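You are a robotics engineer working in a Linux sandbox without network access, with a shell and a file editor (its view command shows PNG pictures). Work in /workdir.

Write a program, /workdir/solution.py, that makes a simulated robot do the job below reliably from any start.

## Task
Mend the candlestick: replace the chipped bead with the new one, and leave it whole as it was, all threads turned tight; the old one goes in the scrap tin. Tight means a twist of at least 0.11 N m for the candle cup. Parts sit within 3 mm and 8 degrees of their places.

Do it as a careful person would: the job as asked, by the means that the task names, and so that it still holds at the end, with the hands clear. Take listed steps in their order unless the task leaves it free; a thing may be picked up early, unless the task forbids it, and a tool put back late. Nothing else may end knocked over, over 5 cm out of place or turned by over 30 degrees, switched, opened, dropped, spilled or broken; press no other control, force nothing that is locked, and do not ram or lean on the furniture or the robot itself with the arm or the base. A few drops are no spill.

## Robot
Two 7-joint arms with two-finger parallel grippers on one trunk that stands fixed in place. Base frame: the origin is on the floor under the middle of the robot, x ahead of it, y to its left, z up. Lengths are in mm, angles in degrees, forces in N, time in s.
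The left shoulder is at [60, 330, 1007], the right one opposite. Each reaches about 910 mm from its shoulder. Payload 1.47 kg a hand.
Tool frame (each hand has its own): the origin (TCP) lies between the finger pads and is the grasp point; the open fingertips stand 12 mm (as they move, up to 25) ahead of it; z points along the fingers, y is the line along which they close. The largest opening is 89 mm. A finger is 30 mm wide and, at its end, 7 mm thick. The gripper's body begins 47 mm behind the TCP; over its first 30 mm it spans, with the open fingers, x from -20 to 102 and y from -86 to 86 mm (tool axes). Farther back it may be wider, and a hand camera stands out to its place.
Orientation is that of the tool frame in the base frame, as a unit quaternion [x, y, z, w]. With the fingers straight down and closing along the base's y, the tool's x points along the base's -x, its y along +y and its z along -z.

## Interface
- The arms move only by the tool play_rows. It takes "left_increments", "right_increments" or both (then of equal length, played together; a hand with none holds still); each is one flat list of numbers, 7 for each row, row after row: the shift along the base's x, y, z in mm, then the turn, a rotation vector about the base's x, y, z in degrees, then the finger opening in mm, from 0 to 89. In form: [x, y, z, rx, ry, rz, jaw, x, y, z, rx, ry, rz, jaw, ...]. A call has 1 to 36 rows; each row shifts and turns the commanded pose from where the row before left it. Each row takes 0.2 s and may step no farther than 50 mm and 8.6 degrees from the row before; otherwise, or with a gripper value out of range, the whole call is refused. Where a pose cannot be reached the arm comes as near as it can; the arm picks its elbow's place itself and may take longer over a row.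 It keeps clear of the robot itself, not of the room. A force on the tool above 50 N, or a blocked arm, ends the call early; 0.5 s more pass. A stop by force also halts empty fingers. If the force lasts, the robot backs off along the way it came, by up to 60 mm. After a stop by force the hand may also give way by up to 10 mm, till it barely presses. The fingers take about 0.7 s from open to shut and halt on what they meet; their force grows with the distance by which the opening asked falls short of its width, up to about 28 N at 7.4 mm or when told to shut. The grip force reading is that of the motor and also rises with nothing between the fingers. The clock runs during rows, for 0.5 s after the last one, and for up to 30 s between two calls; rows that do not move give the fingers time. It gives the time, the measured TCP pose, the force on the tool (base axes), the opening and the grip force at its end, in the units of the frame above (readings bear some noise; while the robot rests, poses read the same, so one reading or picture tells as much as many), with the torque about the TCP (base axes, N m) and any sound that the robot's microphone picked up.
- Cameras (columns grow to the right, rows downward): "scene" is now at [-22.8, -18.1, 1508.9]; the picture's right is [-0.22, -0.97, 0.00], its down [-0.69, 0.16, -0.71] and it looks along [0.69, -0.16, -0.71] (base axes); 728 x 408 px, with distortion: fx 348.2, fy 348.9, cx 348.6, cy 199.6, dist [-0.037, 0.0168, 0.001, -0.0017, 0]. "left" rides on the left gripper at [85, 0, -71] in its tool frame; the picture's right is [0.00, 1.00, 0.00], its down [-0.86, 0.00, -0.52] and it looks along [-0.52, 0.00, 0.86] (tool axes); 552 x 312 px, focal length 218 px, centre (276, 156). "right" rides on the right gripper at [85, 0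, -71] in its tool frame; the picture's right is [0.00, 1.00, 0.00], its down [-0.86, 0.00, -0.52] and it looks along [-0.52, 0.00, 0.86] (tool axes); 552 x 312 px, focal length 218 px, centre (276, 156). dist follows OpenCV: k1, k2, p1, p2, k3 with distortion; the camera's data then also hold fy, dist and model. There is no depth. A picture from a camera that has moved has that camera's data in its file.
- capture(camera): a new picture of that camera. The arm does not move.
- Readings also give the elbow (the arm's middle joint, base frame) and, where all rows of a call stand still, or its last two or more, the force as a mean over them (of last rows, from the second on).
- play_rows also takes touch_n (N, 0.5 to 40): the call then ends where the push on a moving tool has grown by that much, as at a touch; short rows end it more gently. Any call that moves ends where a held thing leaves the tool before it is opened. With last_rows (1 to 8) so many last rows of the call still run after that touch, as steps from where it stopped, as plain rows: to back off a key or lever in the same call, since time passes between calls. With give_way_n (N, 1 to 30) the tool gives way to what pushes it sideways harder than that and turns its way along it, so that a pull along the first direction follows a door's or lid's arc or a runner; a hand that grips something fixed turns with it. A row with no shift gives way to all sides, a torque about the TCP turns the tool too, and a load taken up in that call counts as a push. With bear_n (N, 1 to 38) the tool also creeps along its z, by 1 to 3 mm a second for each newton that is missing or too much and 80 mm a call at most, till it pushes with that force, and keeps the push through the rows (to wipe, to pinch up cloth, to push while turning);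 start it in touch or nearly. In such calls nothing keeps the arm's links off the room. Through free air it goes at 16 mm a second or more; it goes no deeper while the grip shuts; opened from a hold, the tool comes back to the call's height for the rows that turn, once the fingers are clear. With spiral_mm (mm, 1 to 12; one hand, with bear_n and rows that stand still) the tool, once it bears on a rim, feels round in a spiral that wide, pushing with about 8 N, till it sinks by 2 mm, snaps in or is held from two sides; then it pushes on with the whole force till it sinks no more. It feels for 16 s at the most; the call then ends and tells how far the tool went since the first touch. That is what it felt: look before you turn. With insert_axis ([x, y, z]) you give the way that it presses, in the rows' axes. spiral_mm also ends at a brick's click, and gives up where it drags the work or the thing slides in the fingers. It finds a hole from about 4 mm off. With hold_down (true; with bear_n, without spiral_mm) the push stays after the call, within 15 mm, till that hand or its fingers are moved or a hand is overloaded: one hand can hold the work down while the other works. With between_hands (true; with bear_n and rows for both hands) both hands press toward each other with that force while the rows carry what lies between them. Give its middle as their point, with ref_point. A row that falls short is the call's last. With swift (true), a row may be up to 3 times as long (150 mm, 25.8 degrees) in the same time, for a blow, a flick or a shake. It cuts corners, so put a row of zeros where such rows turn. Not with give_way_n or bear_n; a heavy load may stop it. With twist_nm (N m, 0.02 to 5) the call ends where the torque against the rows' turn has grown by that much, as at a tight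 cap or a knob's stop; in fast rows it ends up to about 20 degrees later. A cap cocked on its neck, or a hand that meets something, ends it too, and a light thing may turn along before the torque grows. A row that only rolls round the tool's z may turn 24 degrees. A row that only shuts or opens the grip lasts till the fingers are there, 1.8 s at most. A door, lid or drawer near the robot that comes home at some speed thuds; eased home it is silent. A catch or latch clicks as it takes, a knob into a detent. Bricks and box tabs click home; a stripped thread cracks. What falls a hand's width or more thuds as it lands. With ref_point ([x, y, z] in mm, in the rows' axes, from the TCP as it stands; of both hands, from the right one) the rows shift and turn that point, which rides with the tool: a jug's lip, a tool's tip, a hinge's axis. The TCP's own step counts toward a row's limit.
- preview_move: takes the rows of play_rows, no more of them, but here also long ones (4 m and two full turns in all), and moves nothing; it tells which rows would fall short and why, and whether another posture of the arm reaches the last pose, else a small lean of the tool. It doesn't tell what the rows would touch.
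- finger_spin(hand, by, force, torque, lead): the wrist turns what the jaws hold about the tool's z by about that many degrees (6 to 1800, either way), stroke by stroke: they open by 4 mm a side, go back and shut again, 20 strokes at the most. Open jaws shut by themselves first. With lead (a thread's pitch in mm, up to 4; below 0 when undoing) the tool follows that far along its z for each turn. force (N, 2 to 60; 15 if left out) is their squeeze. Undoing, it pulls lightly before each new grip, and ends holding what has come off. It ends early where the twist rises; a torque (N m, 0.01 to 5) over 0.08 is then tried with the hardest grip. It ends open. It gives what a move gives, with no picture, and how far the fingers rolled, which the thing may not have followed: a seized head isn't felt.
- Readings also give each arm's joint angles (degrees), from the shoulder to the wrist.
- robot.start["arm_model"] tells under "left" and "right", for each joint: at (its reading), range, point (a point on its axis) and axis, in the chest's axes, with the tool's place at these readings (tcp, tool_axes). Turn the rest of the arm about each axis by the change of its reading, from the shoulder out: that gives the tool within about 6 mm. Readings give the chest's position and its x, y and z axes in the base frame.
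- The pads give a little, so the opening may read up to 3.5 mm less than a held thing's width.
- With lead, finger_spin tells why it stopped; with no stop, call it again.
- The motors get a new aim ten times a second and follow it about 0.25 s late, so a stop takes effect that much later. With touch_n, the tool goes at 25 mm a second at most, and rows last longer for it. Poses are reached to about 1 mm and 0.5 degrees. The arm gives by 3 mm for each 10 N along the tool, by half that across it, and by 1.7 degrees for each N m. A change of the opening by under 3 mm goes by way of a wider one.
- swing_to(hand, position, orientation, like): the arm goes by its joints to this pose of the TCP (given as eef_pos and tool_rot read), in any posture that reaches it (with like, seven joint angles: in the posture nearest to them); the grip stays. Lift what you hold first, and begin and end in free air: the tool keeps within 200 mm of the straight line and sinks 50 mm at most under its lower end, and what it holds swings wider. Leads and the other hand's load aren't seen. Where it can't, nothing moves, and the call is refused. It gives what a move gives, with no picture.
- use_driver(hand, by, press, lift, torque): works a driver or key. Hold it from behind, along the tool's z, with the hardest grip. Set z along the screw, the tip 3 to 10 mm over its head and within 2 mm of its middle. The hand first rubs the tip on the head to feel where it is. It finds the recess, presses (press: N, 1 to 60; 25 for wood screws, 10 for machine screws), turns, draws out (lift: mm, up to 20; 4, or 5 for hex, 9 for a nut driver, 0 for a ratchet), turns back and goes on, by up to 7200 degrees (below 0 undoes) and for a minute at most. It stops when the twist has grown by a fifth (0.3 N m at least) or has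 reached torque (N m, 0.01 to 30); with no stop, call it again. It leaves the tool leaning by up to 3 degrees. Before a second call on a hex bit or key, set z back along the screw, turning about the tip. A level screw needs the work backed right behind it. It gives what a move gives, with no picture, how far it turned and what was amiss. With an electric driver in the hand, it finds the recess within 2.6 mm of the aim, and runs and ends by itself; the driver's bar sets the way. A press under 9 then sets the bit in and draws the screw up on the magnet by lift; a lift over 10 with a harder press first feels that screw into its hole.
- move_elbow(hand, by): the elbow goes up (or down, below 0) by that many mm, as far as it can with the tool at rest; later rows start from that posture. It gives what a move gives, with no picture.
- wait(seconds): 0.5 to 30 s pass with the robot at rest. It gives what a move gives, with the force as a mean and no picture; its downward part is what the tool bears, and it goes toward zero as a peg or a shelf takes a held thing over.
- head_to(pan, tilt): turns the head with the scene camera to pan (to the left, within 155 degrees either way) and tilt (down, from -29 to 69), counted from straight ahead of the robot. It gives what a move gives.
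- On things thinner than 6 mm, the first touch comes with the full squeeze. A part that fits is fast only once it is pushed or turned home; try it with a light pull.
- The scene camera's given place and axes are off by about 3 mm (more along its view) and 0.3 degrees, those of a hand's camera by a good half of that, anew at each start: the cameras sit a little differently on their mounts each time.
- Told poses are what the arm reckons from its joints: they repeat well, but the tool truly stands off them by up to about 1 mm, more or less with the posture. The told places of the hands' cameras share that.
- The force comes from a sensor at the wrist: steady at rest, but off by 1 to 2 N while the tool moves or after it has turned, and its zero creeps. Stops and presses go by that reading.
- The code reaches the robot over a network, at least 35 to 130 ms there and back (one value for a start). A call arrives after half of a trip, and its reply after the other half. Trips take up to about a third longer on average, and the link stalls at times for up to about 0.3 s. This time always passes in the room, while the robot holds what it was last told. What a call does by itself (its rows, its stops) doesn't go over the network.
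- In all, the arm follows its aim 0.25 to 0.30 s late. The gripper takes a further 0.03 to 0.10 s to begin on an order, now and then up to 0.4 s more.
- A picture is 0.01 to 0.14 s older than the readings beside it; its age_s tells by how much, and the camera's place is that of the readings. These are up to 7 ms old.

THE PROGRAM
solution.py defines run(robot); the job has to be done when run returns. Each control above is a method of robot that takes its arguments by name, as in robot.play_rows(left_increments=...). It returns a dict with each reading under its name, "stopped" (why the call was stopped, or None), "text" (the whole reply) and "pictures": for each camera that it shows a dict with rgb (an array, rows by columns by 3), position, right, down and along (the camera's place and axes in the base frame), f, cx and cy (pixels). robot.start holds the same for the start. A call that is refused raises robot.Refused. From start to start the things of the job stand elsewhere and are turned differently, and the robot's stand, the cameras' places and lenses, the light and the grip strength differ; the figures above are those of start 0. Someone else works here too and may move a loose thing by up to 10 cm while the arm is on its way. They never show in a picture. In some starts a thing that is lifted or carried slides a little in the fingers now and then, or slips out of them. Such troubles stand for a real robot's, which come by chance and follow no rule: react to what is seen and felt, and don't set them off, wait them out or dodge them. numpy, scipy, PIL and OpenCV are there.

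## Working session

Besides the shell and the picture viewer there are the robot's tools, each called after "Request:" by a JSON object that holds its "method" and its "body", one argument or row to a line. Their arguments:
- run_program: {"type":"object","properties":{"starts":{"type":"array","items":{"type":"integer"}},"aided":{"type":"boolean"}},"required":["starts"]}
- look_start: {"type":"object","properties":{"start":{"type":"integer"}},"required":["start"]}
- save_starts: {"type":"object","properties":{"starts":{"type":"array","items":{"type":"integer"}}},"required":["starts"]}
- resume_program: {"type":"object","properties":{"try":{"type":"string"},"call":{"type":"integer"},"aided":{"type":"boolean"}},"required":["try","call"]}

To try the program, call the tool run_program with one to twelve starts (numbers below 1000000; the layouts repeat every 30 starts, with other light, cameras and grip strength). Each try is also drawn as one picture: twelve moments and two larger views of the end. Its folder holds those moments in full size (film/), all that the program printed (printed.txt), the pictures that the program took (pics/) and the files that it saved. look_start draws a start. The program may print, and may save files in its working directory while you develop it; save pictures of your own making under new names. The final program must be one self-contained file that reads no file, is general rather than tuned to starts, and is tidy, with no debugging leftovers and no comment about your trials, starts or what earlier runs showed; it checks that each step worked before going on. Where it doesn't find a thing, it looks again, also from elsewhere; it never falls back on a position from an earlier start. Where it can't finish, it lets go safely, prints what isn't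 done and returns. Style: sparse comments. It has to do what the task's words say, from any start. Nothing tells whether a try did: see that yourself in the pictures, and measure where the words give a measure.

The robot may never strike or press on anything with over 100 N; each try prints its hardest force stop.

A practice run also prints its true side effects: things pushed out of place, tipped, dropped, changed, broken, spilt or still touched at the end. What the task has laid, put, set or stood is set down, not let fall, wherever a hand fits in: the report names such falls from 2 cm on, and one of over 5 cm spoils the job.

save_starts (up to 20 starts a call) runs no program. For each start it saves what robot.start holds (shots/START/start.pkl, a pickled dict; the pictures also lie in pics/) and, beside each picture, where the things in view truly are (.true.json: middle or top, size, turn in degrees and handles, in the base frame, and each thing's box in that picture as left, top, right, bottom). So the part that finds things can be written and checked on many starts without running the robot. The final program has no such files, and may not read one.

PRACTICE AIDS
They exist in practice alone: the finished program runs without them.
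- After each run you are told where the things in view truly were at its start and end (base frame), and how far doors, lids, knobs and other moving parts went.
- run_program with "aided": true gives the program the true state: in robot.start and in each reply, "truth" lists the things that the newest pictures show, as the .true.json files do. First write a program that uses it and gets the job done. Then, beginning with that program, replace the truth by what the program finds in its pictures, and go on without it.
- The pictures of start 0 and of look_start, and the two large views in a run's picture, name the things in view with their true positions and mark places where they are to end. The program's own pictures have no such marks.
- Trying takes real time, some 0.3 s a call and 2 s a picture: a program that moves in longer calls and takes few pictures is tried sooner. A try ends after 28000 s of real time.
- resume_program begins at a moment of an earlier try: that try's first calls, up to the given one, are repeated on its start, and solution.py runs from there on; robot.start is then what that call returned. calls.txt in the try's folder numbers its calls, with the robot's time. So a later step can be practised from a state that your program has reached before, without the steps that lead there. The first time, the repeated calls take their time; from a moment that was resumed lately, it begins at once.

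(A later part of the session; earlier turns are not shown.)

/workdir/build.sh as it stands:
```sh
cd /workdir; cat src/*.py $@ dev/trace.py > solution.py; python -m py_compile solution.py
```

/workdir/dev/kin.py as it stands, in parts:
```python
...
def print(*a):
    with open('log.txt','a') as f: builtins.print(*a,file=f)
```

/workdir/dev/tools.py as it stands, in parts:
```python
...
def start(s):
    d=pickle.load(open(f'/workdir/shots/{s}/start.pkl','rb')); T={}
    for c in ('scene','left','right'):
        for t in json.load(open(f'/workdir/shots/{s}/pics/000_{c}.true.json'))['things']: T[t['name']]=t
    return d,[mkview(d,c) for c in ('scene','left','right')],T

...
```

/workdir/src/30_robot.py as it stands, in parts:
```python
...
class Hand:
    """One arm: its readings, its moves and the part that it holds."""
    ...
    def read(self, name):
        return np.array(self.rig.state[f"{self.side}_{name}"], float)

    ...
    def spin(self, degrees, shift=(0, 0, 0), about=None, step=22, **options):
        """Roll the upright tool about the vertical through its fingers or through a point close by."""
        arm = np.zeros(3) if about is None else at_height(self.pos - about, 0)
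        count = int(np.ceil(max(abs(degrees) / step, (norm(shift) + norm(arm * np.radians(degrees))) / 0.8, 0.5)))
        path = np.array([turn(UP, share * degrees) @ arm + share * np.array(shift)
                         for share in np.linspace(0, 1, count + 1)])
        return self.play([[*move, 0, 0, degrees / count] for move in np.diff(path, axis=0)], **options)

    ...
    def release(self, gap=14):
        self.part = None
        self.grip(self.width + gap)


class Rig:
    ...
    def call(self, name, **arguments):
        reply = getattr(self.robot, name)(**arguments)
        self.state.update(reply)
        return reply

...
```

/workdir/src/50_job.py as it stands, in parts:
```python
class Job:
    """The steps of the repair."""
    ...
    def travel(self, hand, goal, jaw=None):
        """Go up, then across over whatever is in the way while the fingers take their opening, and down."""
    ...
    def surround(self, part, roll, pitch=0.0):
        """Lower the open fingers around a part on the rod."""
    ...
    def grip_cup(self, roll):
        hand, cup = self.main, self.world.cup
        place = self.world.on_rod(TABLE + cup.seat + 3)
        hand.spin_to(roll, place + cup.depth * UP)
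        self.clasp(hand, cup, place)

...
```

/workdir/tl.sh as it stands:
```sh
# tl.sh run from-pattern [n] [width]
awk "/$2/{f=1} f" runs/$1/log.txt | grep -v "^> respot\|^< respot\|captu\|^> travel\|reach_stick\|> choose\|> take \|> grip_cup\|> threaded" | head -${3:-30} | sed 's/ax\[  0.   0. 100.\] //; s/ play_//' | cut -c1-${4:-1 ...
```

Request:
{"method": "run_program", "body": {
  "starts": [25,26,27,28,34,42,47,51],
  "aided": true
}}

```text
start 25: the program ran to its end; ended at 424 s after 225 calls; force stops 0; side effects: none; picture: runs/021_start25/film.png
truly, at the start (base frame, mm): candlestick foot middle [649.0, 54.0, 839.0], turned -63.0 degrees; large blue bead middle [649.0, 54.0, 801.0], turned -63.0 degrees; large yellow bead middle [649.0, 54.0, 823.0], turned -63.0 degrees; large red bead middle [649.0, 54.0, 843.0], turned -63.0 degrees; large yellow bead middle [649.0, 54.0, 863.0], turned -63.0 degrees; new bead middle [778.0, 161.0, 775.0], turned -44.0 degrees; brass drip dish middle [649.0, 54.0, 907.0], turned -63.0 degrees; candle cup middle [649.0, 54.0, 929.0], turned -63.0 degrees; chipped bead middle [649.0, 54.0, 885.0], turned -63.0 degrees; stick scrap top [627.0, -127.0, 764.0], turned -89.0 degrees; scrap tin middle [627.0, -127.0, 774.0], turned -89.0 degrees
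truly, at the end (base frame, mm): candlestick foot middle [650.0, 55.0, 839.0], turned -64.0 degrees; large blue bead middle [650.0, 55.0, 801.0], turned -64.0 degrees; large yellow bead middle [650.0, 55.0, 823.0], turned -64.0 degrees; large red bead middle [650.0, 55.0, 843.0], turned -64.0 degrees; new bead middle [649.0, 55.0, 885.0], turned -28.0 degrees; brass drip dish middle [650.0, 55.0, 907.0], turned -23.0 degrees; candle cup middle [650.0, 55.0, 929.0], turned 77.0 degrees; chipped bead middle [632.0, -133.0, 779.0], turned -81.0 degrees; stick scrap top [627.0, -127.0, 764.0], turned -89.0 degrees; spare bead tray middle [621.0, 294.0, 766.0], turned -91.0 degrees; candlestick leaflet middle [656.0, 602.0, 893.0], turned -93.0 degrees
truly, parts that move: tape measure rewind button slides from 0 (shut) to 1 (open) mm: -0 at the start, -0 to -0 on the way, -0 at the end; packing drawer slides from 0 (shut) to 320 (open) mm: 0 at the start, 0 to 0 on the way, 0 at the end
Setback: the candle cup slipped out of the fingers.

start 26: the program ran to its end; ended at 412 s after 221 calls; force stops 0; side effects: none; picture: runs/021_start26/film.png
truly, at the start (base frame, mm): candlestick foot middle [616.0, 44.0, 839.0], turned -100.0 degrees; large blue bead middle [616.0, 44.0, 801.0], turned -100.0 degrees; large yellow bead middle [616.0, 44.0, 823.0], turned -100.0 degrees; large red bead middle [616.0, 44.0, 843.0], turned -100.0 degrees; large yellow bead middle [616.0, 44.0, 863.0], turned -100.0 degrees; new bead middle [741.0, 95.0, 775.0], turned 68.0 degrees; brass drip dish middle [616.0, 44.0, 907.0], turned -100.0 degrees; candle cup middle [616.0, 44.0, 929.0], turned -100.0 degrees; chipped bead middle [616.0, 44.0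, 885.0], turned -100.0 degrees; stick scrap top [785.0, -29.0, 764.0], turned 147.0 degrees; spare bead tray middle [639.0, 275.0, 766.0], turned -78.0 degrees
truly, at the end (base frame, mm): candlestick foot middle [616.0, 42.0, 839.0], turned -100.0 degrees; large blue bead middle [616.0, 43.0, 801.0], turned -100.0 degrees; large yellow bead middle [616.0, 43.0, 823.0], turned -100.0 degrees; large red bead middle [616.0, 43.0, 843.0], turned -100.0 degrees; large yellow bead middle [616.0, 43.0, 863.0], turned -101.0 degrees; new bead middle [617.0, 43.0, 885.0], turned 128.0 degrees; brass drip dish middle [617.0, 43.0, 907.0], turned -104.0 degrees; candle cup middle [616.0, 42.0, 929.0], turned -29.0 degrees; chipped bead middle [797.0, -38.0, 779.0], turned -101.0 degrees; stick scrap top [784.0, -30.0, 764.0], turned 147.0 degrees; spare bead tray middle [639.0, 275.0, 766.0], turned -78.0 degrees; candlestick leaflet middle [663.0, 606.0, 893.0], turned -89.0 degrees

start 27: the program ran to its end; ended at 382 s after 202 calls; force stops 0; side effects: none; picture: runs/021_start27/film.png
truly, at the start (base frame, mm): candlestick foot middle [603.0, -30.0, 839.0], turned -87.0 degrees; large blue bead middle [603.0, -30.0, 801.0], turned -87.0 degrees; large yellow bead middle [603.0, -30.0, 823.0], turned -87.0 degrees; large red bead middle [603.0, -30.0, 843.0], turned -87.0 degrees; large yellow bead middle [603.0, -30.0, 863.0], turned -87.0 degrees; new bead middle [694.0, 88.0, 775.0], turned 118.0 degrees; brass drip dish middle [603.0, -30.0, 907.0], turned -87.0 degrees; candle cup middle [603.0, -30.0, 929.0], turned -87.0 degrees; chipped bead middle [603.0, -30.0, 885.0], turned -87.0 degrees; stick scrap top [583.0, -211.0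, 764.0], turned -104.0 degrees; spare bead tray middle [574.0, 152.0, 766.0], turned -115.0 degrees
truly, at the end (base frame, mm): candlestick foot middle [603.0, -30.0, 839.0], turned -88.0 degrees; large blue bead middle [603.0, -30.0, 801.0], turned -88.0 degrees; large yellow bead middle [603.0, -30.0, 823.0], turned -88.0 degrees; large red bead middle [603.0, -30.0, 843.0], turned -88.0 degrees; large yellow bead middle [603.0, -30.0, 863.0], turned -89.0 degrees; new bead middle [603.0, -29.0, 885.0], turned 90.0 degrees; brass drip dish middle [602.0, -29.0, 907.0], turned -83.0 degrees; candle cup middle [603.0, -30.0, 929.0], turned 109.0 degrees; chipped bead middle [590.0, -214.0, 779.0], turned -98.0 degrees; stick scrap top [583.0, -211.0, 764.0], turned -104.0 degrees; candlestick leaflet middle [627.0, 457.0, 893.0], turned -90.0 degrees; scrap tin middle [583.0, -211.0, 774.0], turned -104.0 degrees; spare bead tray middle [574.0, 152.0, 766.0], turned -115.0 degrees
truly, parts that move: tape measure rewind button slides from 0 (shut) to 1 (open) mm: -0 at the start, -0 to -0 on the way, -0 at the end

start 28: the program ran to its end; ended at 378 s after 198 calls; force stops 0; side effects: none; picture: runs/021_start28/film.png
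truly, at the start (base frame, mm): candlestick foot middle [609.0, 197.0, 839.0], turned -122.0 degrees; large blue bead middle [609.0, 197.0, 801.0], turned -122.0 degrees; large yellow bead middle [609.0, 197.0, 823.0], turned -122.0 degrees; large red bead middle [609.0, 197.0, 843.0], turned -122.0 degrees; large yellow bead middle [609.0, 197.0, 863.0], turned -122.0 degrees; new bead middle [807.0, 107.0, 775.0], turned -119.0 degrees; brass drip dish middle [609.0, 197.0, 907.0], turned -122.0 degrees; candle cup middle [609.0, 197.0, 929.0], turned -122.0 degrees; chipped bead middle [609.0, 197.0, 885.0], turned -122.0 degrees; stick scrap top [566.0, -33.0, 764.0], turned -113.0 degrees; scrap tin middle [566.0, -33.0, 774.0], turned -113.0 degrees; spare bead tray middle [565.0, 349.0, 766.0], turned -83.0 degrees
truly, at the end (base frame, mm): candlestick foot middle [608.0, 197.0, 839.0], turned -124.0 degrees; large blue bead middle [608.0, 197.0, 801.0], turned -124.0 degrees; large yellow bead middle [608.0, 197.0, 823.0], turned -125.0 degrees; large red bead middle [608.0, 197.0, 843.0], turned -125.0 degrees; large yellow bead middle [608.0, 197.0, 863.0], turned -125.0 degrees; new bead middle [608.0, 198.0, 885.0], turned -121.0 degrees; brass drip dish middle [608.0, 198.0, 907.0], turned -124.0 degrees; candle cup middle [608.0, 197.0, 929.0], turned 36.0 degrees; chipped bead middle [573.0, -35.0, 779.0], turned -147.0 degrees; stick scrap top [566.0, -33.0, 764.0], turned -113.0 degrees; spare bead tray middle [565.0, 349.0, 766.0], turned -83.0 degrees; long beading needle middle [801.0, 414.0, 826.0], turned -153.0 degrees; long beading needle middle [802.0, 413.0, 827.0], turned -152.0 degrees; long beading needle middle [805.0, 412.0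, 827.0], turned -153.0 degrees
truly, parts that move: tape measure rewind button slides from 0 (shut) to 1 (open) mm: -0 at the start, -0 to -0 on the way, -0 at the end; packing drawer slides from 0 (shut) to 320 (open) mm: 0 at the start, 0 to 0 on the way, 0 at the end

start 34: the program ran to its end; ended at 370 s after 200 calls; force stops 0; side effects: none; picture: runs/021_start34/film.png
truly, at the start (base frame, mm): candlestick foot middle [627.0, -51.0, 839.0], turned -142.0 degrees; large blue bead middle [627.0, -51.0, 801.0], turned -142.0 degrees; large yellow bead middle [627.0, -51.0, 823.0], turned -142.0 degrees; large red bead middle [627.0, -51.0, 843.0], turned -142.0 degrees; large yellow bead middle [627.0, -51.0, 863.0], turned -142.0 degrees; new bead middle [579.0, 215.0, 775.0], turned 176.0 degrees; brass drip dish middle [627.0, -51.0, 907.0], turned -142.0 degrees; candle cup middle [627.0, -51.0, 929.0], turned -142.0 degrees; chipped bead middle [627.0, -51.0, 885.0], turned -142.0 degrees; stick scrap top [468.0, -146.0, 764.0], turned -111.0 degrees; spare bead tray middle [476.0, 209.0, 766.0], turned -84.0 degrees; scrap tin middle [468.0, -146.0, 774.0], turned -111.0 degrees
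truly, at the end (base frame, mm): candlestick foot middle [627.0, -51.0, 839.0], turned -142.0 degrees; large blue bead middle [627.0, -51.0, 801.0], turned -143.0 degrees; large red bead middle [627.0, -51.0, 843.0], turned -143.0 degrees; new bead middle [628.0, -50.0, 885.0], turned -155.0 degrees; brass drip dish middle [627.0, -51.0, 907.0], turned -140.0 degrees; candle cup middle [627.0, -51.0, 929.0], turned 49.0 degrees; chipped bead middle [470.0, -147.0, 779.0], turned -141.0 degrees; stick scrap top [468.0, -146.0, 764.0], turned -111.0 degrees; candlestick leaflet middle [500.0, 532.0, 893.0], turned -88.0 degrees; scrap tin middle [468.0, -146.0, 774.0], turned -111.0 degrees; round medallion blank middle [670.0, -305.0, 762.0], turned -90.0 degrees; polished cabochon stone middle [675.0, -220.0, 765.0], turned -90.0 degrees; polished cabochon stone middle [700.0, -260.0, 765.0], turned -90.0 degrees; round medallion blank middle [715.0, -340.0, 762.0], turned -90.0 degrees
truly, parts that move: tape measure rewind button slides from 0 (shut) to 1 (open) mm: -0 at the start, -0 to -0 on the way, -0 at the end; packing drawer slides from 0 (shut) to 320 (open) mm: 0 at the start, 0 to 0 on the way, 0 at the end

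start 42: the program ran to its end; ended at 374 s after 204 calls; force stops 0; side effects: none; picture: runs/021_start42/film.png
truly, at the start (base frame, mm): candlestick foot middle [567.0, 104.0, 839.0], turned -86.0 degrees; large blue bead middle [567.0, 104.0, 801.0], turned -86.0 degrees; large yellow bead middle [567.0, 104.0, 823.0], turned -86.0 degrees; large red bead middle [567.0, 104.0, 843.0], turned -86.0 degrees; large yellow bead middle [567.0, 104.0, 863.0], turned -86.0 degrees; new bead middle [743.0, 91.0, 775.0], turned -56.0 degrees; brass drip dish middle [567.0, 104.0, 907.0], turned -86.0 degrees; candle cup middle [567.0, 104.0, 929.0], turned -86.0 degrees; chipped bead middle [567.0, 104.0, 885.0], turned -86.0 degrees; stick scrap top [560.0, -95.0, 764.0], turned -102.0 degrees; scrap tin middle [560.0, -95.0, 774.0], turned -102.0 degrees
truly, at the end (base frame, mm): candlestick foot middle [564.0, 103.0, 839.0], turned -90.0 degrees; large blue bead middle [564.0, 103.0, 801.0], turned -91.0 degrees; large yellow bead middle [564.0, 103.0, 823.0], turned -91.0 degrees; large red bead middle [564.0, 103.0, 843.0], turned -91.0 degrees; large yellow bead middle [564.0, 103.0, 863.0], turned -91.0 degrees; new bead middle [564.0, 102.0, 885.0], turned -11.0 degrees; brass drip dish middle [564.0, 102.0, 907.0], turned -91.0 degrees; candle cup middle [564.0, 103.0, 929.0], turned 92.0 degrees; chipped bead middle [568.0, -96.0, 779.0], turned -105.0 degrees; stick scrap top [561.0, -95.0, 764.0], turned -102.0 degrees; spare bead tray middle [515.0, 265.0, 766.0], turned -90.0 degrees; candlestick leaflet middle [565.0, 579.0, 893.0], turned -88.0 degrees; long beading needle middle [755.0, 312.0, 827.0], turned -153.0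 degrees; glue tube cap middle [728.0, 341.0, 770.0], turned -49.0 degrees; small flowered vase middle [749.0, 303.0, 789.0], turned -150.0 degrees; kitchen scale tare button middle [729.0, -475.0, 779.0], slid to -0.0 (shut 0.0, open 2.0)
truly, parts that move: tape measure rewind button slides from 0 (shut) to 1 (open) mm: -0 at the start, -0 to -0 on the way, -0 at the end; kitchen scale tare button slides from 0 (shut) to 2 (open) mm: -0 at the start, -0 to -0 on the way, -0 at the end

start 47: the program ran to its end; ended at 371 s after 197 calls; force stops 0; side effects: none; picture: runs/021_start47/film.png
truly, at the start (base frame, mm): candlestick foot middle [534.0, 101.0, 839.0], turned -153.0 degrees; large blue bead middle [534.0, 101.0, 801.0], turned -153.0 degrees; large yellow bead middle [534.0, 101.0, 823.0], turned -153.0 degrees; large red bead middle [534.0, 101.0, 843.0], turned -153.0 degrees; large yellow bead middle [534.0, 101.0, 863.0], turned -153.0 degrees; new bead middle [552.0, 235.0, 781.0], turned -129.0 degrees; brass drip dish middle [534.0, 101.0, 907.0], turned -153.0 degrees; candle cup middle [534.0, 101.0, 929.0], turned -153.0 degrees; chipped bead middle [534.0, 101.0, 885.0], turned -153.0 degrees; stick scrap top [553.0, -98.0, 764.0], turned -66.0 degrees; scrap tin middle [553.0, -98.0, 774.0], turned -66.0 degrees; spare bead tray middle [538.0, 269.0, 766.0], turned -101.0 degrees
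truly, at the end (base frame, mm): candlestick foot middle [533.0, 101.0, 839.0], turned -155.0 degrees; large blue bead middle [533.0, 101.0, 801.0], turned -155.0 degrees; large yellow bead middle [533.0, 101.0, 823.0], turned -155.0 degrees; large red bead middle [533.0, 101.0, 843.0], turned -155.0 degrees; large yellow bead middle [533.0, 101.0, 863.0], turned -155.0 degrees; new bead middle [533.0, 102.0, 885.0], turned -172.0 degrees; brass drip dish middle [533.0, 101.0, 907.0], turned -157.0 degrees; candle cup middle [533.0, 101.0, 929.0], turned 29.0 degrees; chipped bead middle [551.0, -98.0, 779.0], turned -163.0 degrees; stick scrap top [553.0, -98.0, 764.0], turned -66.0 degrees; spare bead tray middle [538.0, 269.0, 766.0], turned -101.0 degrees; candlestick leaflet middle [577.0, 596.0, 893.0], turned -90.0 degrees; glue tube cap middle [728.0, 341.0, 770.0], turned -49.0 degrees; small flowered vase middle [749.0, 303.0, 789.0], turned -150.0 degrees; kitchen scale tare button middle [729.0, -475.0, 779.0], slid to -0.0 (shut 0.0, open 2.0); glue tube cap middle [745.0, 335.0, 770.0], turned -48.0 degrees
truly, parts that move: tape measure rewind button slides from 0 (shut) to 1 (open) mm: -0 at the start, -0 to -0 on the way, -0 at the end; kitchen scale tare button slides from 0 (shut) to 2 (open) mm: -0 at the start, -0 to -0 on the way, -0 at the end

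start 51: the program ran to its end; ended at 404 s after 209 calls; force stops 0; side effects: none; picture: runs/021_start51/film.png
truly, at the start (base frame, mm): candlestick foot middle [608.0, 234.0, 839.0], turned -97.0 degrees; large blue bead middle [608.0, 234.0, 801.0], turned -97.0 degrees; large yellow bead middle [608.0, 234.0, 823.0], turned -97.0 degrees; large red bead middle [608.0, 234.0, 843.0], turned -97.0 degrees; large yellow bead middle [608.0, 234.0, 863.0], turned -97.0 degrees; new bead middle [508.0, 341.0, 781.0], turned 89.0 degrees; brass drip dish middle [608.0, 234.0, 907.0], turned -97.0 degrees; candle cup middle [608.0, 234.0, 929.0], turned -97.0 degrees; chipped bead middle [608.0, 234.0, 885.0], turned -97.0 degrees; stick scrap top [519.0, -33.0, 764.0], turned -102.0 degrees; scrap tin middle [519.0, -33.0, 774.0], turned -102.0 degrees; spare bead tray middle [540.0, 370.0, 766.0], turned -90.0 degrees; candlestick leaflet middle [566.0, 697.0, 893.0], turned -93.0 degrees; polished cabochon stone middle [725.0, -70.0, 765.0], turned -90.0 degrees
truly, at the end (base frame, mm): candlestick foot middle [605.0, 234.0, 839.0], turned -100.0 degrees; large blue bead middle [605.0, 234.0, 801.0], turned -100.0 degrees; large yellow bead middle [605.0, 234.0, 823.0], turned -100.0 degrees; large red bead middle [605.0, 234.0, 843.0], turned -100.0 degrees; large yellow bead middle [605.0, 234.0, 863.0], turned -100.0 degrees; new bead middle [605.0, 235.0, 885.0], turned -75.0 degrees; brass drip dish middle [605.0, 235.0, 907.0], turned -159.0 degrees; candle cup middle [605.0, 234.0, 929.0], turned 93.0 degrees; chipped bead middle [526.0, -36.0, 779.0], turned -129.0 degrees; stick scrap top [519.0, -33.0, 764.0], turned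 -102.0 degrees; spare bead tray middle [540.0, 370.0, 766.0], turned -90.0 degrees; long beading needle middle [751.0, 414.0, 826.0], turned -153.0 degrees; long beading needle middle [752.0, 413.0, 827.0], turned -152.0 degrees; long beading needle middle [752.0, 414.0, 826.0], turned -153.0 degrees; long beading needle middle [755.0, 412.0, 827.0], turned -153.0 degrees; kitchen scale tare button middle [729.0, -375.0, 779.0], slid to -0.0 (shut 0.0, open 2.0)
truly, parts that move: kitchen scale tare button slides from 0 (shut) to 2 (open) mm: -0 at the start, -0 to -0 on the way, -0 at the end; tape measure rewind button slides from 0 (shut) to 1 (open) mm: -0 at the start, -0 to -0 on the way, -0 at the end; packing drawer slides from 0 (shut) to 320 (open) mm: 0 at the start, 0 to 0 on the way, 0 at the end
```

```bash
cd /workdir && python sm.py 021 && ls runs/021_start25 | head -20
```

```text
021_start25 dabs b1 d1 c0 c3 | twist rows x,11,6 | rim 973.7
      #64 SLID cup [1. -0.4 13. 0. ]->[0.9 0.2 17. 0.1]
021_start26 dabs b2 d1 c3 | twist rows x,18,9,10,10,3 | rim 972.8
      #140 JUMP(688 162 779 -58 0) <cup 691 113 779 -66 1>
      #195 SLID cup [-0.4 -0.4 19.4 0.6]->[-0.7 -0.7 16. 0.2]
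      #199 SLID cup [-0.1 -0.4 18.9 0. ]->[-0.7 -0.4 16.6 0.4]
      #203 SLID cup [-0.8 -0.6 18.8 0.4]->[-1.9 -0.5 16.3 0.8]
      #207 SLID cup [-1.1 -0.4 18.8 0.8]->[-3. -0.6 15.8 1.4]
021_start27 dabs b1 d2 c2 | twist rows x,14,3 | rim 974.0
      #146 SLID cup [0.3 0.4 16.3 0.1]->[0.7 0.3 20.2 0. ]
021_start28 dabs b2 d1 c2 | twist rows x,20,4 | rim 972.7
      #63 SLID cup [0.6 -0. 12.8 0.2]->[0.6 1.2 16.2 0.3]
021_start34 dabs b1 d1 c1 | twist rows x,12,2 | rim 973.0
      #130 SLID dish [0.1 0.3 15.7 0.8]->[-1.5 0.8 18. 0.1]
021_start42 dabs b1 d1 c4 | twist rows x,13,2 | rim 972.6
021_start47 dabs b1 d1 c1 | twist rows x,12,3 | rim 972.9
021_start51 dabs b3 d1 c2 | twist rows x,15,3 | rim 973.4
      #125 JUMP(614 97 768 -116 0) <dish 617 79 768 -116 1>
      #126 JUMP(617 79 768 -116 1) <dish 622 49 767 -116 0>
calls.txt
film
film.png
log.txt
p003.pkl
p005.pkl
p007.pkl
p009.pkl
p011.pkl
p062.pkl
p070.pkl
p076.pkl
p084.pkl
p092.pkl
p100.pkl
p102.pkl
p104.pkl
p106.pkl
p111.pkl
p120.pkl
```

View /workdir/runs/021_start25/film.png

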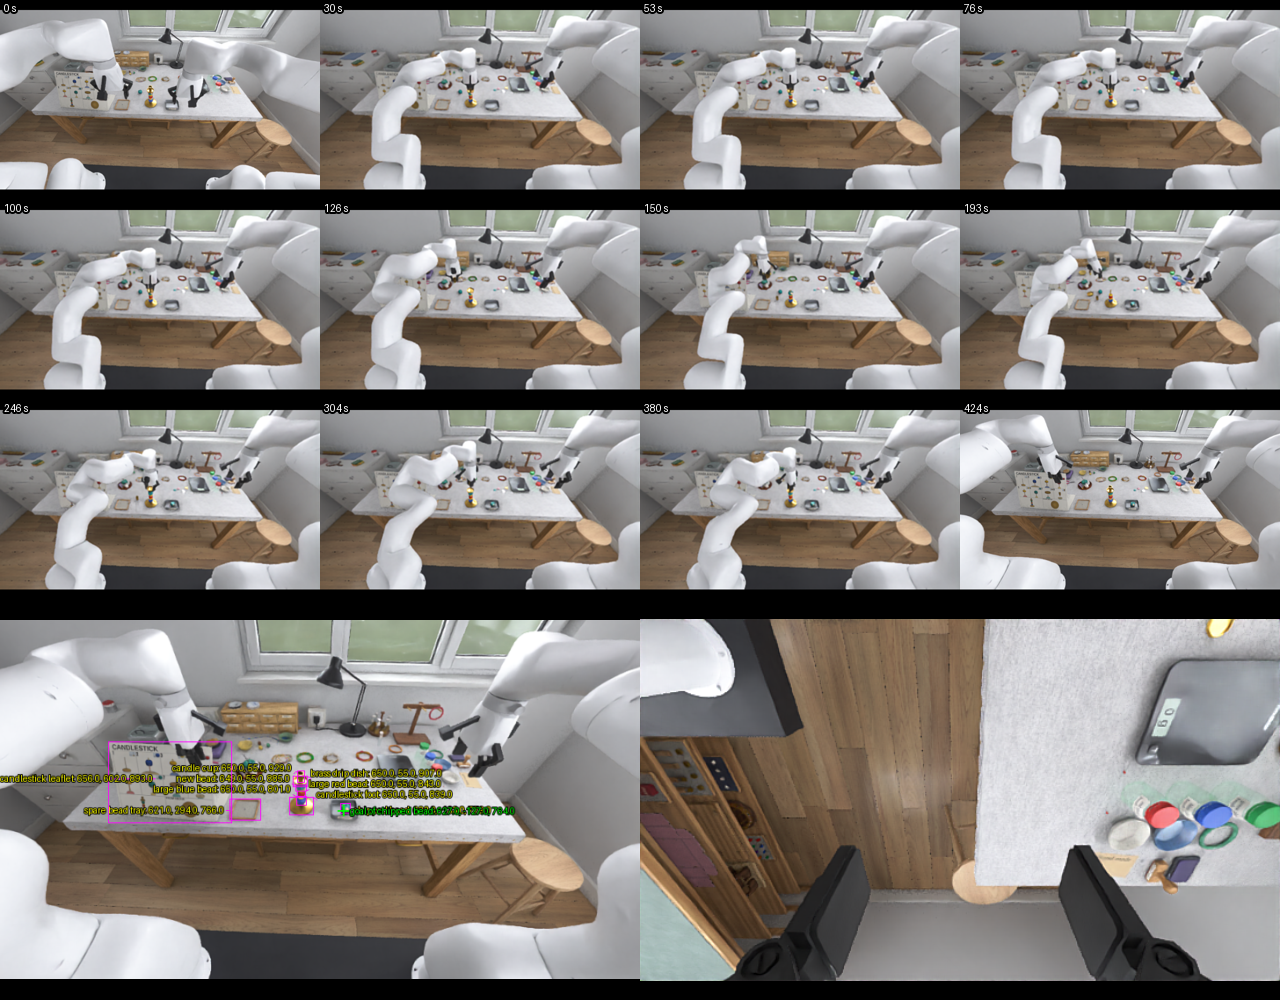

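```bash
cd /workdir && sh tl.sh 021_start26 "> start_cup" 75 260
```

```text
> start_cup
> find_rod candle cup 150
150 269.8 l n6 d[ 0. 0. 190.6 -0. ] j0 -> [690.8 113.3 984.3] [30.3 0.2 0.3] F[-0.1 0.3 -1.7] T0.0 w27.0 <cup 691 113 967 -66 0>
151 273.0 l n13 d[-75.4 -70.3 2.7 92.4] j0 -> [616.1 43.7 989.6] [122.4 0. -0.4] F[-0.1 0.0 -0.7] T0.0 w27.0 <cup 616 43 972 26 1>
   fit 1 Fit([615.6  42.6 760. ] ax[  0.3  -0.1 100. ] s0.96) 
153 274.7 l n4 d[-0.1 -1.1 -22.2 0. ] j0 -> [616.0 41.0 968.0] [122.7 -0.2 -0. ] F[-0.3 -0.2 -0.3] T0.01 w27.0 <cup 616 41 950 26 0>
154 278.4 l n17 d[ 0. 0. -19.5 0. ] j0 touch=4 -> [616.2 41.5 954.6] [122.8 -0.3 0. ] F[0.1 0.7 -0.1] T-0.01 w27.0 !TOUCH 15 <cup 616 42 937 26 0>
155 279.4 l n2 d[0.6 -0.1 3.3 -0.4] j0 -> [616.5 41.3 957.8] [122.2 -0.3 0. ] F[0.6 0.3 -0.8] T0.0 w27.0 <cup 617 41 940 26 0>
156 281.3 l n9 d[ 0. 0. -10. 0.] j0 touch=4 -> [617.0 41.4 955.1] [122.2 -0.3 0. ] F[0.0 -0.2 0.3] T0.0 w27.0 !TOUCH 7 <cup 617 41 938 26 0>
157 282.5 l n2 d[-1.8 2.5 2.8 0.2] j0 -> [614.8 43.9 957.9] [122.2 0.4 -0.1] F[0.1 -0.1 -0.8] T0.0 w27.0 <cup 615 44 940 26 0>
158 284.5 l n9 d[ 0. 0. -10. 0.] j0 touch=4 -> [615.5 42.9 952.2] [122.2 0.4 0. ] F[2.8 -2.2 0.0] T0.01 w27.0 !TOUCH 7 <cup 616 43 935 25 0>
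159 289.1 l n20 d[ -0.1 -0.7 0. -300. ] j0 bear_=5 twist=0.15 -> [615.8 42.5 951.3] [-177.9 0.5 0.2] F[1.5 -1.7 3.3] T0.02 w27.0 <cup 616 43 934 85 0>
160 290.2 l n7 d[0. 0. 7. 0.] j0 touch=3.0 -> [615.8 42.4 951.4] [-177.9 0.5 0.2] F[1.4 -0.5 -0.1] T0.01 w27.0 !TOUCH 3
161 291.2 l n7 d[0. 0. 6.9 0. ] j0 touch=3.0 -> [615.7 42.5 951.4] [-177.9 0.6 0.2] F[1.8 -1.6 -0.4] T0.01 w27.0 !TOUCH 2
< threaded True cpu 0.0
162 292.2 l n1 d[0. 0. 0. 0.] j37 -> [614.5 43.5 951.7] [-177.9 0.3 -0.1] F[0.0 0.0 0.0] T0.0 w36.9
> tighten
163 295.8 l n14 d[ 1.6 -1.1 -3.7 300.6] j37 -> [616.1 41.2 947.3] [123. 0.3 -0.2] F[-0.3 0.3 -0.2] T0.0 w36.9
164 297.0 l n1 d[0. 0. 0. 0.] j0 -> [616.5 41.4 947.5] [123. 0.3 -0.2] F[1.0 0.9 0.2] T0.01 w26.2 <dish 617 43 907 -101 0> HELD[1.7 0.4 13.5 0.3]
165 301.0 l n17 d[ 0. 0. -0.8 -300. ] j0 twist=0.21 -> [617.0 42.5 946.9] [-177.4 0.3 -0.2] F[2.3 1.1 -0.4] T0.01 w26.2 <cup 616 43 933 144 0>
166 302.1 l n1 d[0. 0. 0. 0.] j36 -> [615.9 41.7 947.1] [-177.5 0.3 -0.1] F[-0.2 -0.5 -0.1] T0.0 w36.5
167 305.4 l n14 d[ 0.2 0.7 0.9 300.1] j36 -> [615.5 43.2 948.6] [123. 0.4 0. ] F[-0.8 0.1 0.0] T-0.01 w36.5
168 306.6 l n1 d[0. 0. 0. 0.] j0 -> [615.5 43.2 948.4] [122.9 0.4 0. ] F[-0.5 -0.2 0.6] T0.02 w26.2 HELD[-0.3 0.3 15.4 0.4]
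169 310.7 l n17 d[ 0. 0. -0.8 -300. ] j0 twist=0.21 -> [615.1 42.4 947.5] [-177.6 0.2 0. ] F[-2.6 -1.4 -0.4] T-0.01 w26.2 <dish 617 43 907 -102 0> <cup 616 43 932 -157 0>
170 311.7 l n1 d[0. 0. 0. 0.] j36 -> [616.2 43.2 948.5] [-177.1 0.2 0. ] F[0.1 -0.2 -0.3] T0.0 w36.5
171 315.1 l n14 d[-0.1 -0.8 -0.5 299.9] j36 -> [615.2 41.4 947.6] [123.1 0.4 -0.1] F[0.2 0.4 -0.3] T0.0 w36.5
172 316.1 l n1 d[0. 0. 0. 0.] j0 -> [616.3 41.5 949.5] [122.6 0.6 -0.2] F[1.8 -0.6 1.4] T0.02 w26.2 HELD[1.6 0.5 17.5 0.6]
173 320.1 l n17 d[ 0. 0. -0.8 -300. ] j0 twist=0.21 -> [616.8 42.5 948.7] [-177.5 0.3 -0.1] F[3.4 0.8 -0.1] T-0.01 w26.2 <dish 617 42 907 -102 0> <cup 616 43 932 -97 0>
174 321.1 l n1 d[0. 0. 0. 0.] j36 -> [615.9 41.0 948.7] [-177.5 0.3 -0.1] F[-0.1 -0.1 -0.2] T0.0 w36.5 <dish 617 43 907 -102 0> <cup 616 43 931 -97 0>
175 324.5 l n14 d[ 0.2 1.4 -0.7 300. ] j36 -> [616.0 43.2 947.4] [122.9 0.5 -0.1] F[-0.3 -0.2 0.0] T0.0 w36.5
176 325.5 l n1 d[0. 0. 0. 0.] j0 -> [615.6 42.9 947.1] [122.8 0.4 -0.1] F[-0.5 -0.1 -0.1] T-0.01 w26.2 HELD[-0. 0.4 16.1 0.4]
177 329.6 l n17 d[ 0. 0. -0.8 -300. ] j0 twist=0.21 -> [615.4 42.7 946.2] [-177.7 0.5 -0.1] F[-2.3 -1.6 0.3] T-0.01 w26.2 <cup 616 43 931 -38 0>
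178 330.6 l n1 d[0. 0. 0. 0.] j36 -> [616.3 43.2 947.5] [-177.1 0.5 -0.1] F[-0.1 -0.2 0.1] T0.0 w36.5
179 334.0 l n14 d[-0.2 -0.8 0.5 299.9] j36 -> [616.4 41.5 947.1] [122.6 0.3 -0.2] F[0.4 0.1 -0.2] T-0.01 w36.5
180 335.0 l n1 d[0. 0. 0. 0.] j0 -> [616.7 41.5 947.1] [122.5 0.4 -0.1] F[1.0 0.3 0.1] T0.01 w26.2 HELD[1.7 0.2 16.1 0.4]
181 339.0 l n17 d[ 0. 0. -0.8 -300. ] j0 twist=0.21 -> [617.0 42.2 946.5] [-177.7 0.3 -0.1] F[1.8 1.9 -0.3] T0.01 w26.2 <dish 617 42 908 -102 0> <cup 616 42 930 21 0>
182 340.0 l n1 d[0. 0. 0. 0.] j36 -> [616.2 41.3 947.4] [-177.7 0.5 0. ] F[0.0 -0.4 0.0] T0.0 w36.5 <dish 617 43 907 -102 0> <cup 616 43 930 21 0>
183 343.4 l n14 d[-0.1 1.1 0.6 300.3] j36 -> [616.0 43.9 947.6] [122.9 0.5 -0.1] F[0.0 -0.1 0.1] T0.0 w36.5
184 344.4 l n1 d[0. 0. 0. 0.] j0 -> [615.9 42.5 946.8] [122.9 0.5 -0. ] F[0.2 -1.6 0.0] T0.01 w26.2 HELD[0.5 0.4 16.8 0.5]
185 348.6 l n17 d[ 0. 0. -0.8 -300. ] j0 twist=0.21 -> [615.8 42.7 946.3] [-177.5 0.3 0. ] F[0.4 -2.7 -0.4] T0.02 w26.2 <cup 616 43 929 81 0>
186 349.6 l n1 d[0. 0. 0. 0.] j36 -> [616.0 43.6 947.3] [-177.6 0.3 0. ] F[-0.2 -0.3 0.0] T-0.01 w36.5 <cup 616 43 929 80 0>
187 352.2 l n9 d[ 0.1 -1.2 0.7 190.3] j36 -> [615.8 42.2 948.8] [13.1 0. -0.1] F[-0.3 0.4 -0.2] T0.01 w36.5
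188 353.6 l n1 d[0. 0. 0. 0.] j0 -> [615.6 42.6 949.0] [13. 0.2 -0.1] F[-0.5 1.4 1.8] T0.02 w27.0 <cup 616 43 929 81 0> HELD[0.6 -0.3 20. 0.3]
189 359.6 l n27 d[ 0. 0. 0. -80.] j0 bear_=8 give_=1 twist=0.21 -> [615.9 42.6 947.3] [-66.7 -0.1 0.1] F[-0.6 0.6 7.6] T0.07 w25.8 <new 617 43 885 129 0> <dish 617 43 907 -103 0> <cup 616 43 929 8 0>
190 360.6 l n7 d[0. 0. 7. 0.] j0 touch=3.0 -> [615.7 42.7 947.3] [-66.7 -0.2 0.1] F[3.4 -1.7 0.0] T0.0 w25.8 !TOUCH 2
191 362.4 l n7 d[0. 0. 7. 0.] j0 touch=3.0 -> [615.4 42.7 947.4] [-66.9 0.3 0.1] F[3.2 -1.5 -0.1] T0.0 w25.8 !TOUCH 6 <new 616 43 885 129 0>
< threaded True cpu 0.0
192 363.4 l n1 d[0. 0. 0. 0.] j36 -> [614.2 43.7 947.2] [-66.9 0.3 0.1] F[-0.4 0.1 0.1] T0.0 w35.7 <new 617 43 885 129 0>
193 364.9 l n4 d[1.9 -1.3 0.8 79.6] j36 -> [616.6 42.5 948.2] [12.9 0.6 -0.2] F[-0.1 0.3 -0.3] T-0.01 w35.7
194 365.9 l n1 d[0. 0. 0. 0.] j0 -> [616.7 42.8 948.4] [12.7 0.6 -0.2] F[-0.4 0.7 0.0] T0.0 w27.0 HELD[-0.4 -0.4 19.4 0.6]
195 372.9 l n27 d[ 0. 0. 0. -80.] j0 bear_=8 give_=1 twist=0.21 -> [616.1 42.0 945.0] [-36.8 -0.1 0.1] F[-0.4 0.9 0.3] T-0.12 w25.8 !stopped in row 18 (left hand): the torque grew by the amount asked; the commanded pose is now the measured one <new 617 43 885 
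196 373.9 l n1 d[0. 0. 0. 0.] j36 -> [616.1 42.0 945.0] [-36.3 -0.1 0.1] F[0.0 0.5 0.0] T0.0 w35.3
197 375.3 l n4 d[0. 0.4 3. 48.9] j36 -> [616.2 42.9 947.8] [12.6 -0. 0.1] F[0.0 0.2 -0.1] T0.0 w35.3
198 376.3 l n1 d[0. 0. 0. 0.] j0 -> [616.2 42.6 947.9] [12.6 0. 0. ] F[-0.1 0.4 0.1] T0.0 w27.0 HELD[-0.1 -0.4 18.9 0. ]
199 379.7 l n27 d[ 0. 0. 0. -80.] j0 bear_=8 give_=1 twist=0.21 -> [616.5 42.5 945.6] [-9.6 -0.3 0.1] F[-0.1 -0.6 0.1] T-0.12 w25.8 !stopped in row 9 (left hand): the torque grew by the amount asked; the commanded pose is now the measured one <cup 616 43 929 -
200 380.7 l n1 d[0. 0. 0. 0.] j36 -> [616.5 42.6 945.5] [-9.1 -0.3 0.1] F[0.1 0.3 -0.2] T0.0 w35.3
201 382.1 l n4 d[-0.4 -0.2 2.5 21.7] j36 -> [616.9 42.5 948.6] [12.4 -0.5 -0. ] F[0.3 0.2 0.1] T0.0 w35.3
202 383.1 l n1 d[0. 0. 0. 0.] j0 -> [616.8 42.5 947.8] [12.5 -0.4 0.1] F[-0.6 1.1 0.4] T0.02 w27.0 HELD[-0.8 -0.6 18.8 0.4]
203 386.0 l n27 d[ 0. 0. 0. -80.] j0 bear_=8 give_=1 twist=0.21 -> [617.5 42.2 945.3] [-11.2 -0.8 -0. ] F[0.6 0.1 0.1] T-0.12 w25.8 !stopped in row 10 (left hand): the torque grew by the amount asked; the commanded pose is now the measured one <cup 616 43 929 
204 387.0 l n1 d[0. 0. 0. 0.] j36 -> [617.5 42.2 945.2] [-11.2 -0.8 -0. ] F[0.2 0.0 -0.4] T0.0 w35.3
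205 388.4 l n4 d[-1.4 0.2 2.8 23.9] j36 -> [616.9 42.7 947.7] [12.6 -0.8 -0.1] F[0.3 0.0 -0.1] T0.0 w35.3
206 389.4 l n1 d[0. 0. 0. 0.] j0 -> [616.9 42.8 947.8] [12.6 -0.8 -0.1] F[0.2 0.4 0.2] T0.02 w27.0 HELD[-1.1 -0.4 18.8 0.8]
207 392.8 l n27 d[ 0. 0. 0. -80.] j0 bear_=8 give_=1 twist=0.21 -> [618.4 41.9 944.9] [-12.9 -1.4 -0.1] F[0.2 0.8 0.0] T-0.12 w25.8 !stopped in row 10 (left hand): the torque grew by the amount asked; the commanded pose is now the measured one <cup 616 43 929 
208 393.8 l n1 d[0. 0. 0. 0.] j36 -> [618.4 41.9 944.9] [-12.9 -1.4 -0.1] F[0.0 -0.1 -0.2] T0.0 w35.3 <cup 616 43 929 -26 0>
209 394.6 l n1 d[-2.3 0.5 3.1 -0. ] j36 -> [615.8 42.9 948.3] [-12.7 -0.1 0.2] F[-0.1 0.0 -0.4] T0.0 w35.3
210 396.4 l n2 d[0.3 -0.5 -0.3 25.4] j36 -> [616.8 42.3 946.5] [12.9 0. -0.1] F[0.4 0.2 -0.3] T0.0 w35.3
211 398.2 l n1 d[0. 0. 0. 0.] j0 -> [616.7 42.6 946.3] [12.9 0. 0. ] F[-0.5 2.6 -0.3] T0.0 w26.2 HELD[-0.6 -0.5 17.3 0. ]
212 399.2 l n27 d[ 0. 0. 0. -80.] j0 bear_=8 give_=1 twist=0.21 -> [616.7 42.6 946.1] [11. -0.1 -0. ] F[-0.4 1.5 0.0] T-0.04 w26.2 !stopped in row 3 (left hand): the torque grew by the amount asked; the commanded pose is now the measured one <foot 616 42 839 -
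213 400.2 l n1 d[0. 0. 0. 0.] j36 -> [616.8 42.5 946.2] [11. -0.1 -0. ] F[0.4 0.3 0.1] T0.0 w36.5
> inspect
214 401.2 l n2 d[0. 0. 28.8 -0. ] j36 -> [616.6 42.4 975.5] [11. -0.1 -0. ] F[-0.1 0.2 -0.4] T0.0 w36.5
215 402.0 l n1 d[-0.3 -0. 11.1 -0. ] j36 -> [616.4 42.5 985.5] [11. 0. 0.] F[0.1 -0.1 -0.7] T0.0 w36.5
216 403.1 l n1 d[0. 0. 0. 0.] j20 -> [616.3 42.6 985.7] [11. 0. 0.] F[0.0 -0.1 -0.3] T0.0 w20.5
217 406.1 l n13 d[ 0. 0. -18.1 0. ] j20 touch=3.0 -> [616.7 42.2 972.8] [11. 0. 0.] F[0.0 0.5 0.5] T0.0 w20.5 !TOUCH 13
218 407.4 l n4 d[0. 0. -5.2 0. ] j20 touch=3.0 -> [616.7 42.2 972.8] [11. 0. 0.] F[-0.2 0.1 0.8] T0.01 w20.5 !TOUCH 3
```

```bash
cd /workdir && for f in runs/0{16,18,20,21}_*/log.txt; do if grep -q "slipped out" $f; then echo "== $f"; awk '/^[0-9]+ [0-9.]+ play_/{a=b;b=$0} /RAISED.*slipped out/{if(b!=last){print substr(a,1,150); print substr(b,1,330); last=b}}' $f; grep -A0 "^< examine\|^> examine" $f | head -4; fi; done; sed -n '/^19[59] \|^20[37] \|^212 /p' runs/021_start26/log.txt | sed 's/.*measured one//'
```

```text
== runs/018_start22/log.txt
86 165.0 play_ r n1 d[0. 0. 0. 0.] j0 -> [543.8 -46.7 896.2] [30.5 -0.2 -0.2] F[-0.2 -0.5 0.4] T-0.01 w38.9 <old 544 -47 885 -83 1> HELD[-0. 0.3 11.2 
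87 168.3 play_ r n17 d[0. 0. 65.8 0. ] j0 touch=7 give_=1 -> [544.1 -46.6 938.0] [30.5 0.1 0.1] F[2.2 1.2 -0.2] T0.01 w5.5 !TOUCH 14 <foot 544 -46 840 -83 0> <old 544 -46 885 -76 0>
99 188.9 play_ r n1 d[0. 0. 0. 0.] j0 -> [544.3 -46.0 896.2] [30.4 0.1 -0.1] F[0.2 0.4 -0.2] T0.01 w38.3 <old 545 -45 885 -76 1> HELD[1.1 -0.5 11.2 0.
100 193.9 play_ r n17 d[0. 0. 65.8 0. ] j0 touch=7 give_=1 -> [544.0 -46.3 962.9] [30.4 -0.2 0.3] F[-0.3 -0.2 0.1] T0.0 w0.0 !stopped in row 17 (right hand): the held thing left the tool; the commanded pose is now the measured one <old 544 -45 885 -86 0>
165 293.8 play_ r n1 d[0. 0. 0. 0.] j0 -> [662.4 -112.2 795.5] [15.1 0. 0. ] F[-0.4 0.0 -0.6] T0.01 w26.1 <cup 662 -112 779 0 0> HELD[-0.3 -0.3 16.5 0
166 296.4 play_ r n6 d[ 0. 0. 179.5 -0. ] j0 -> [662.1 -112.0 975.3] [15.1 -0.1 -0.4] F[0.2 0.2 -0.3] T0.0 w0.0 !heard: thud stopped in row 6 (right hand): the held thing left the tool; the commanded pose is now the measured one JUMP(662 -112 779 0 0) <cup 658 -88 774 5 90>
187 332.1 play_ r n1 d[0. 0. 0. 0.] j0 -> [657.1 -79.8 790.4] [92.1 31.7 -0.1] F[0.1 0.1 0.1] T0.0 w26.4 <cup 657 -90 773 1 89> HELD[0.5 -0.5 20.2 57.
188 334.6 play_ r n6 d[-12.8 -5.4 184.6 -0. ] j0 -> [648.5 -82.7 942.9] [91.8 31.3 -0.9] F[-1.3 0.1 2.4] T0.11 w0.0 !stopped in row 6 (right hand): the held thing left the tool; the commanded pose is now the measured one <cup 657 -83 774 5 90>
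> examine candle cup [655.1 -88.4 779. ]
--
< examine True cpu 1.7
--
== runs/018_start4/log.txt
88 164.5 play_ r n1 d[0. 0. 0. 0.] j0 -> [626.1 -49.2 896.3] [26.4 -0.2 -0.3] F[0.1 -2.4 -0.1] T0.0 w39.7 <old 627 -49 885 -142 0> HELD[0.9 0.2 11.3 -
89 166.5 play_ r n17 d[0. 0. 65.7 0. ] j0 touch=7 give_=1 -> [627.3 -49.8 925.6] [26.5 -0.7 0.1] F[-1.1 -2.5 3.5] T0.04 w5.6 !TOUCH 8 <old 627 -49 885 -153 0>
== runs/018_start6/log.txt
73 148.4 play_ l n1 d[0. 0. 0. 0.] j0 -> [671.8 151.5 923.0] [-16.6 0.1 -0.4] F[-0.6 -2.6 -0.8] T-0.01 w55.6 <dish 673 151 907 -106 1> HELD[1.3 0. 16.
74 151.0 play_ l n8 d[0. 0. 31.5 0. ] j0 touch=7 give_=1 -> [672.1 149.3 955.2] [-16.2 0.1 2.6] F[-0.5 0.0 0.3] T-0.01 w0.0 !stopped in row 8 (left hand): the held thing left the tool; the commanded pose is now the measured one <dish 673 150 907 -106 0>
== runs/018_start8/log.txt
122 217.7 play_ l n1 d[0. 0. 0. 0.] j0 -> [689.0 -11.2 784.1] [-30.3 -0.3 -0.3] F[0.2 0.1 0.2] T0.0 w53.7 <dish 688 -12 768 -45 0> HELD[-0.5 1.1 16.1 
123 219.8 play_ l n6 d[-24.5 13.3 190.9 0. ] j0 -> [666.6 1.4 966.2] [-30.3 -0.6 -0.2] F[0.3 -0.1 0.8] T-0.01 w0.0 !stopped in row 6 (left hand): the held thing left the tool; the commanded pose is now the measured one <dish 687 -12 767 -45 0>
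> examine drip dish [689.  -11.1 767.5]
--
< examine True cpu 0.7
== runs/020_start16/log.txt
72 144.9 play_ l n1 d[0. 0. 0. 0.] j0 -> [673.4 201.3 923.7] [-11.9 0.1 -0.2] F[-0.1 -0.1 -0.1] T0.0 w54.0 <dish 672 202 907 -85 0> HELD[-1.5 -0.5 16.
73 147.7 play_ l n8 d[0. 0. 30.8 0. ] j0 touch=7 give_=1 -> [673.2 201.7 954.8] [-11.9 0.1 -0.2] F[0.0 0.1 0.1] T-0.01 w0.0 !stopped in row 8 (left hand): the held thing left the tool; the commanded pose is now the measured one <dish 672 202 907 -88 0>
== runs/021_start25/log.txt
143 262.9 play_ l n1 d[0. 0. 0. 0.] j0 -> [688.7 175.2 794.8] [14.9 0. -0.1] F[0.0 -0.3 0.1] T0.0 w25.9 HELD[-0.7 -0. 15.8 0.1]
144 264.9 play_ l n6 d[ 0. 0. 192.2 0. ] j0 -> [689.6 174.8 974.9] [14.9 -0.6 -0.4] F[-0.1 0.1 2.0] T-0.01 w0.0 !stopped in row 6 (left hand): the held thing left the tool; the commanded pose is now the measured one <cup 687 172 779 55 0>
> examine candle cup [689.8 175.4 779. ]
--
< examine True cpu 2.4
 <new 617 43 885 128 0> <cup 616 43 929 -21 0> SLID cup [-0.4 -0.4 19.4 0.6]->[-0.7 -0.7 16. 0.2]
 <cup 616 43 929 -23 0> SLID cup [-0.1 -0.4 18.9 0. ]->[-0.7 -0.4 16.6 0.4]
 <cup 616 43 929 -25 0> SLID cup [-0.8 -0.6 18.8 0.4]->[-1.9 -0.5 16.3 0.8]
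 <cup 616 43 929 -27 0> SLID cup [-1.1 -0.4 18.8 0.8]->[-3. -0.6 15.8 1.4]
 <foot 616 42 839 -100 0> <dish 617 43 907 -104 0> <cup 616 42 929 -29 0>
```

```bash
cd /workdir && cat > dev/inject.py <<'E'


# ---- development: lets parts fall now and then, to practise the recovery
import zlib
_play = Hand.play
_inj = {}
def _play2(self, rows, **options):
    if not _inj:
        rng = np.random.default_rng(zlib.crc32(str(self.rig.robot.start['left_eef_pos']).encode()) + int(np.asarray(self.rig.robot.start['pictures']['scene']['rgb']).sum()))
        _inj.update(rng=rng, n=0, at=set(rng.choice(INJECT_RANGE, INJECT_COUNT, replace=False).tolist()))
    if self.part and not options and np.abs(np.array(rows)[:, :3]).sum() > 80 and len(rows) <= 30:
        _inj['n'] += 1
        if _inj['n'] - 1 in _inj['at']:
            k = int(_inj['rng'].integers(0, max(len(rows) - 1, 1)))
            rows = list(rows) + [[0] * 6] * 6
            flat = [float(v) for i, row in enumerate(rows) for v in (*row, min(self.width + 8, 89) if k <= i < k + 3 else 0)]
            print(f'(injected: {self.part.name} row {k} of {len(rows) - 6}, t={self.rig.state["time"]})')
            self.rig.call("play_rows", **{f"{self.side}_increments": flat})
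            return _play(self, [[0] * 6])
    return _play(self, rows, **options)
Hand.play = _play2
INJECT_RANGE, INJECT_COUNT = 11, 3
E
cat > dev/probe.py <<'E'


# ---- development: measures the twist at which the finished cup turns on
_inspect = Job.inspect
def _inspect2(self):
    _inspect(self)
    hand = self.main
    self.surround(self.world.cup, 20); self.grip_cup(20)
    def state():
        t = {x['name']: x for x in self.rig.state.get('truth') or []}
        return round(float(hand.read('ft_torque')[2]), 2), t.get('candle cup', {}).get('yaw'), t.get('candlestick foot', {}).get('yaw')
    out = [state()]
    for _ in range(12):
        hand.spin(-1.5, bear_n=8)
        out.append(state())
    print('probe', ' '.join(f'{a}/{b}' for a, b, c in out), 'foot', out[0][2], out[-1][2])
    hand.release(10); self.travel(hand, hand.rest)
Job.inspect = _inspect2
E
sh build.sh dev/inject.py dev/probe.py
```

```text
(no output)
```

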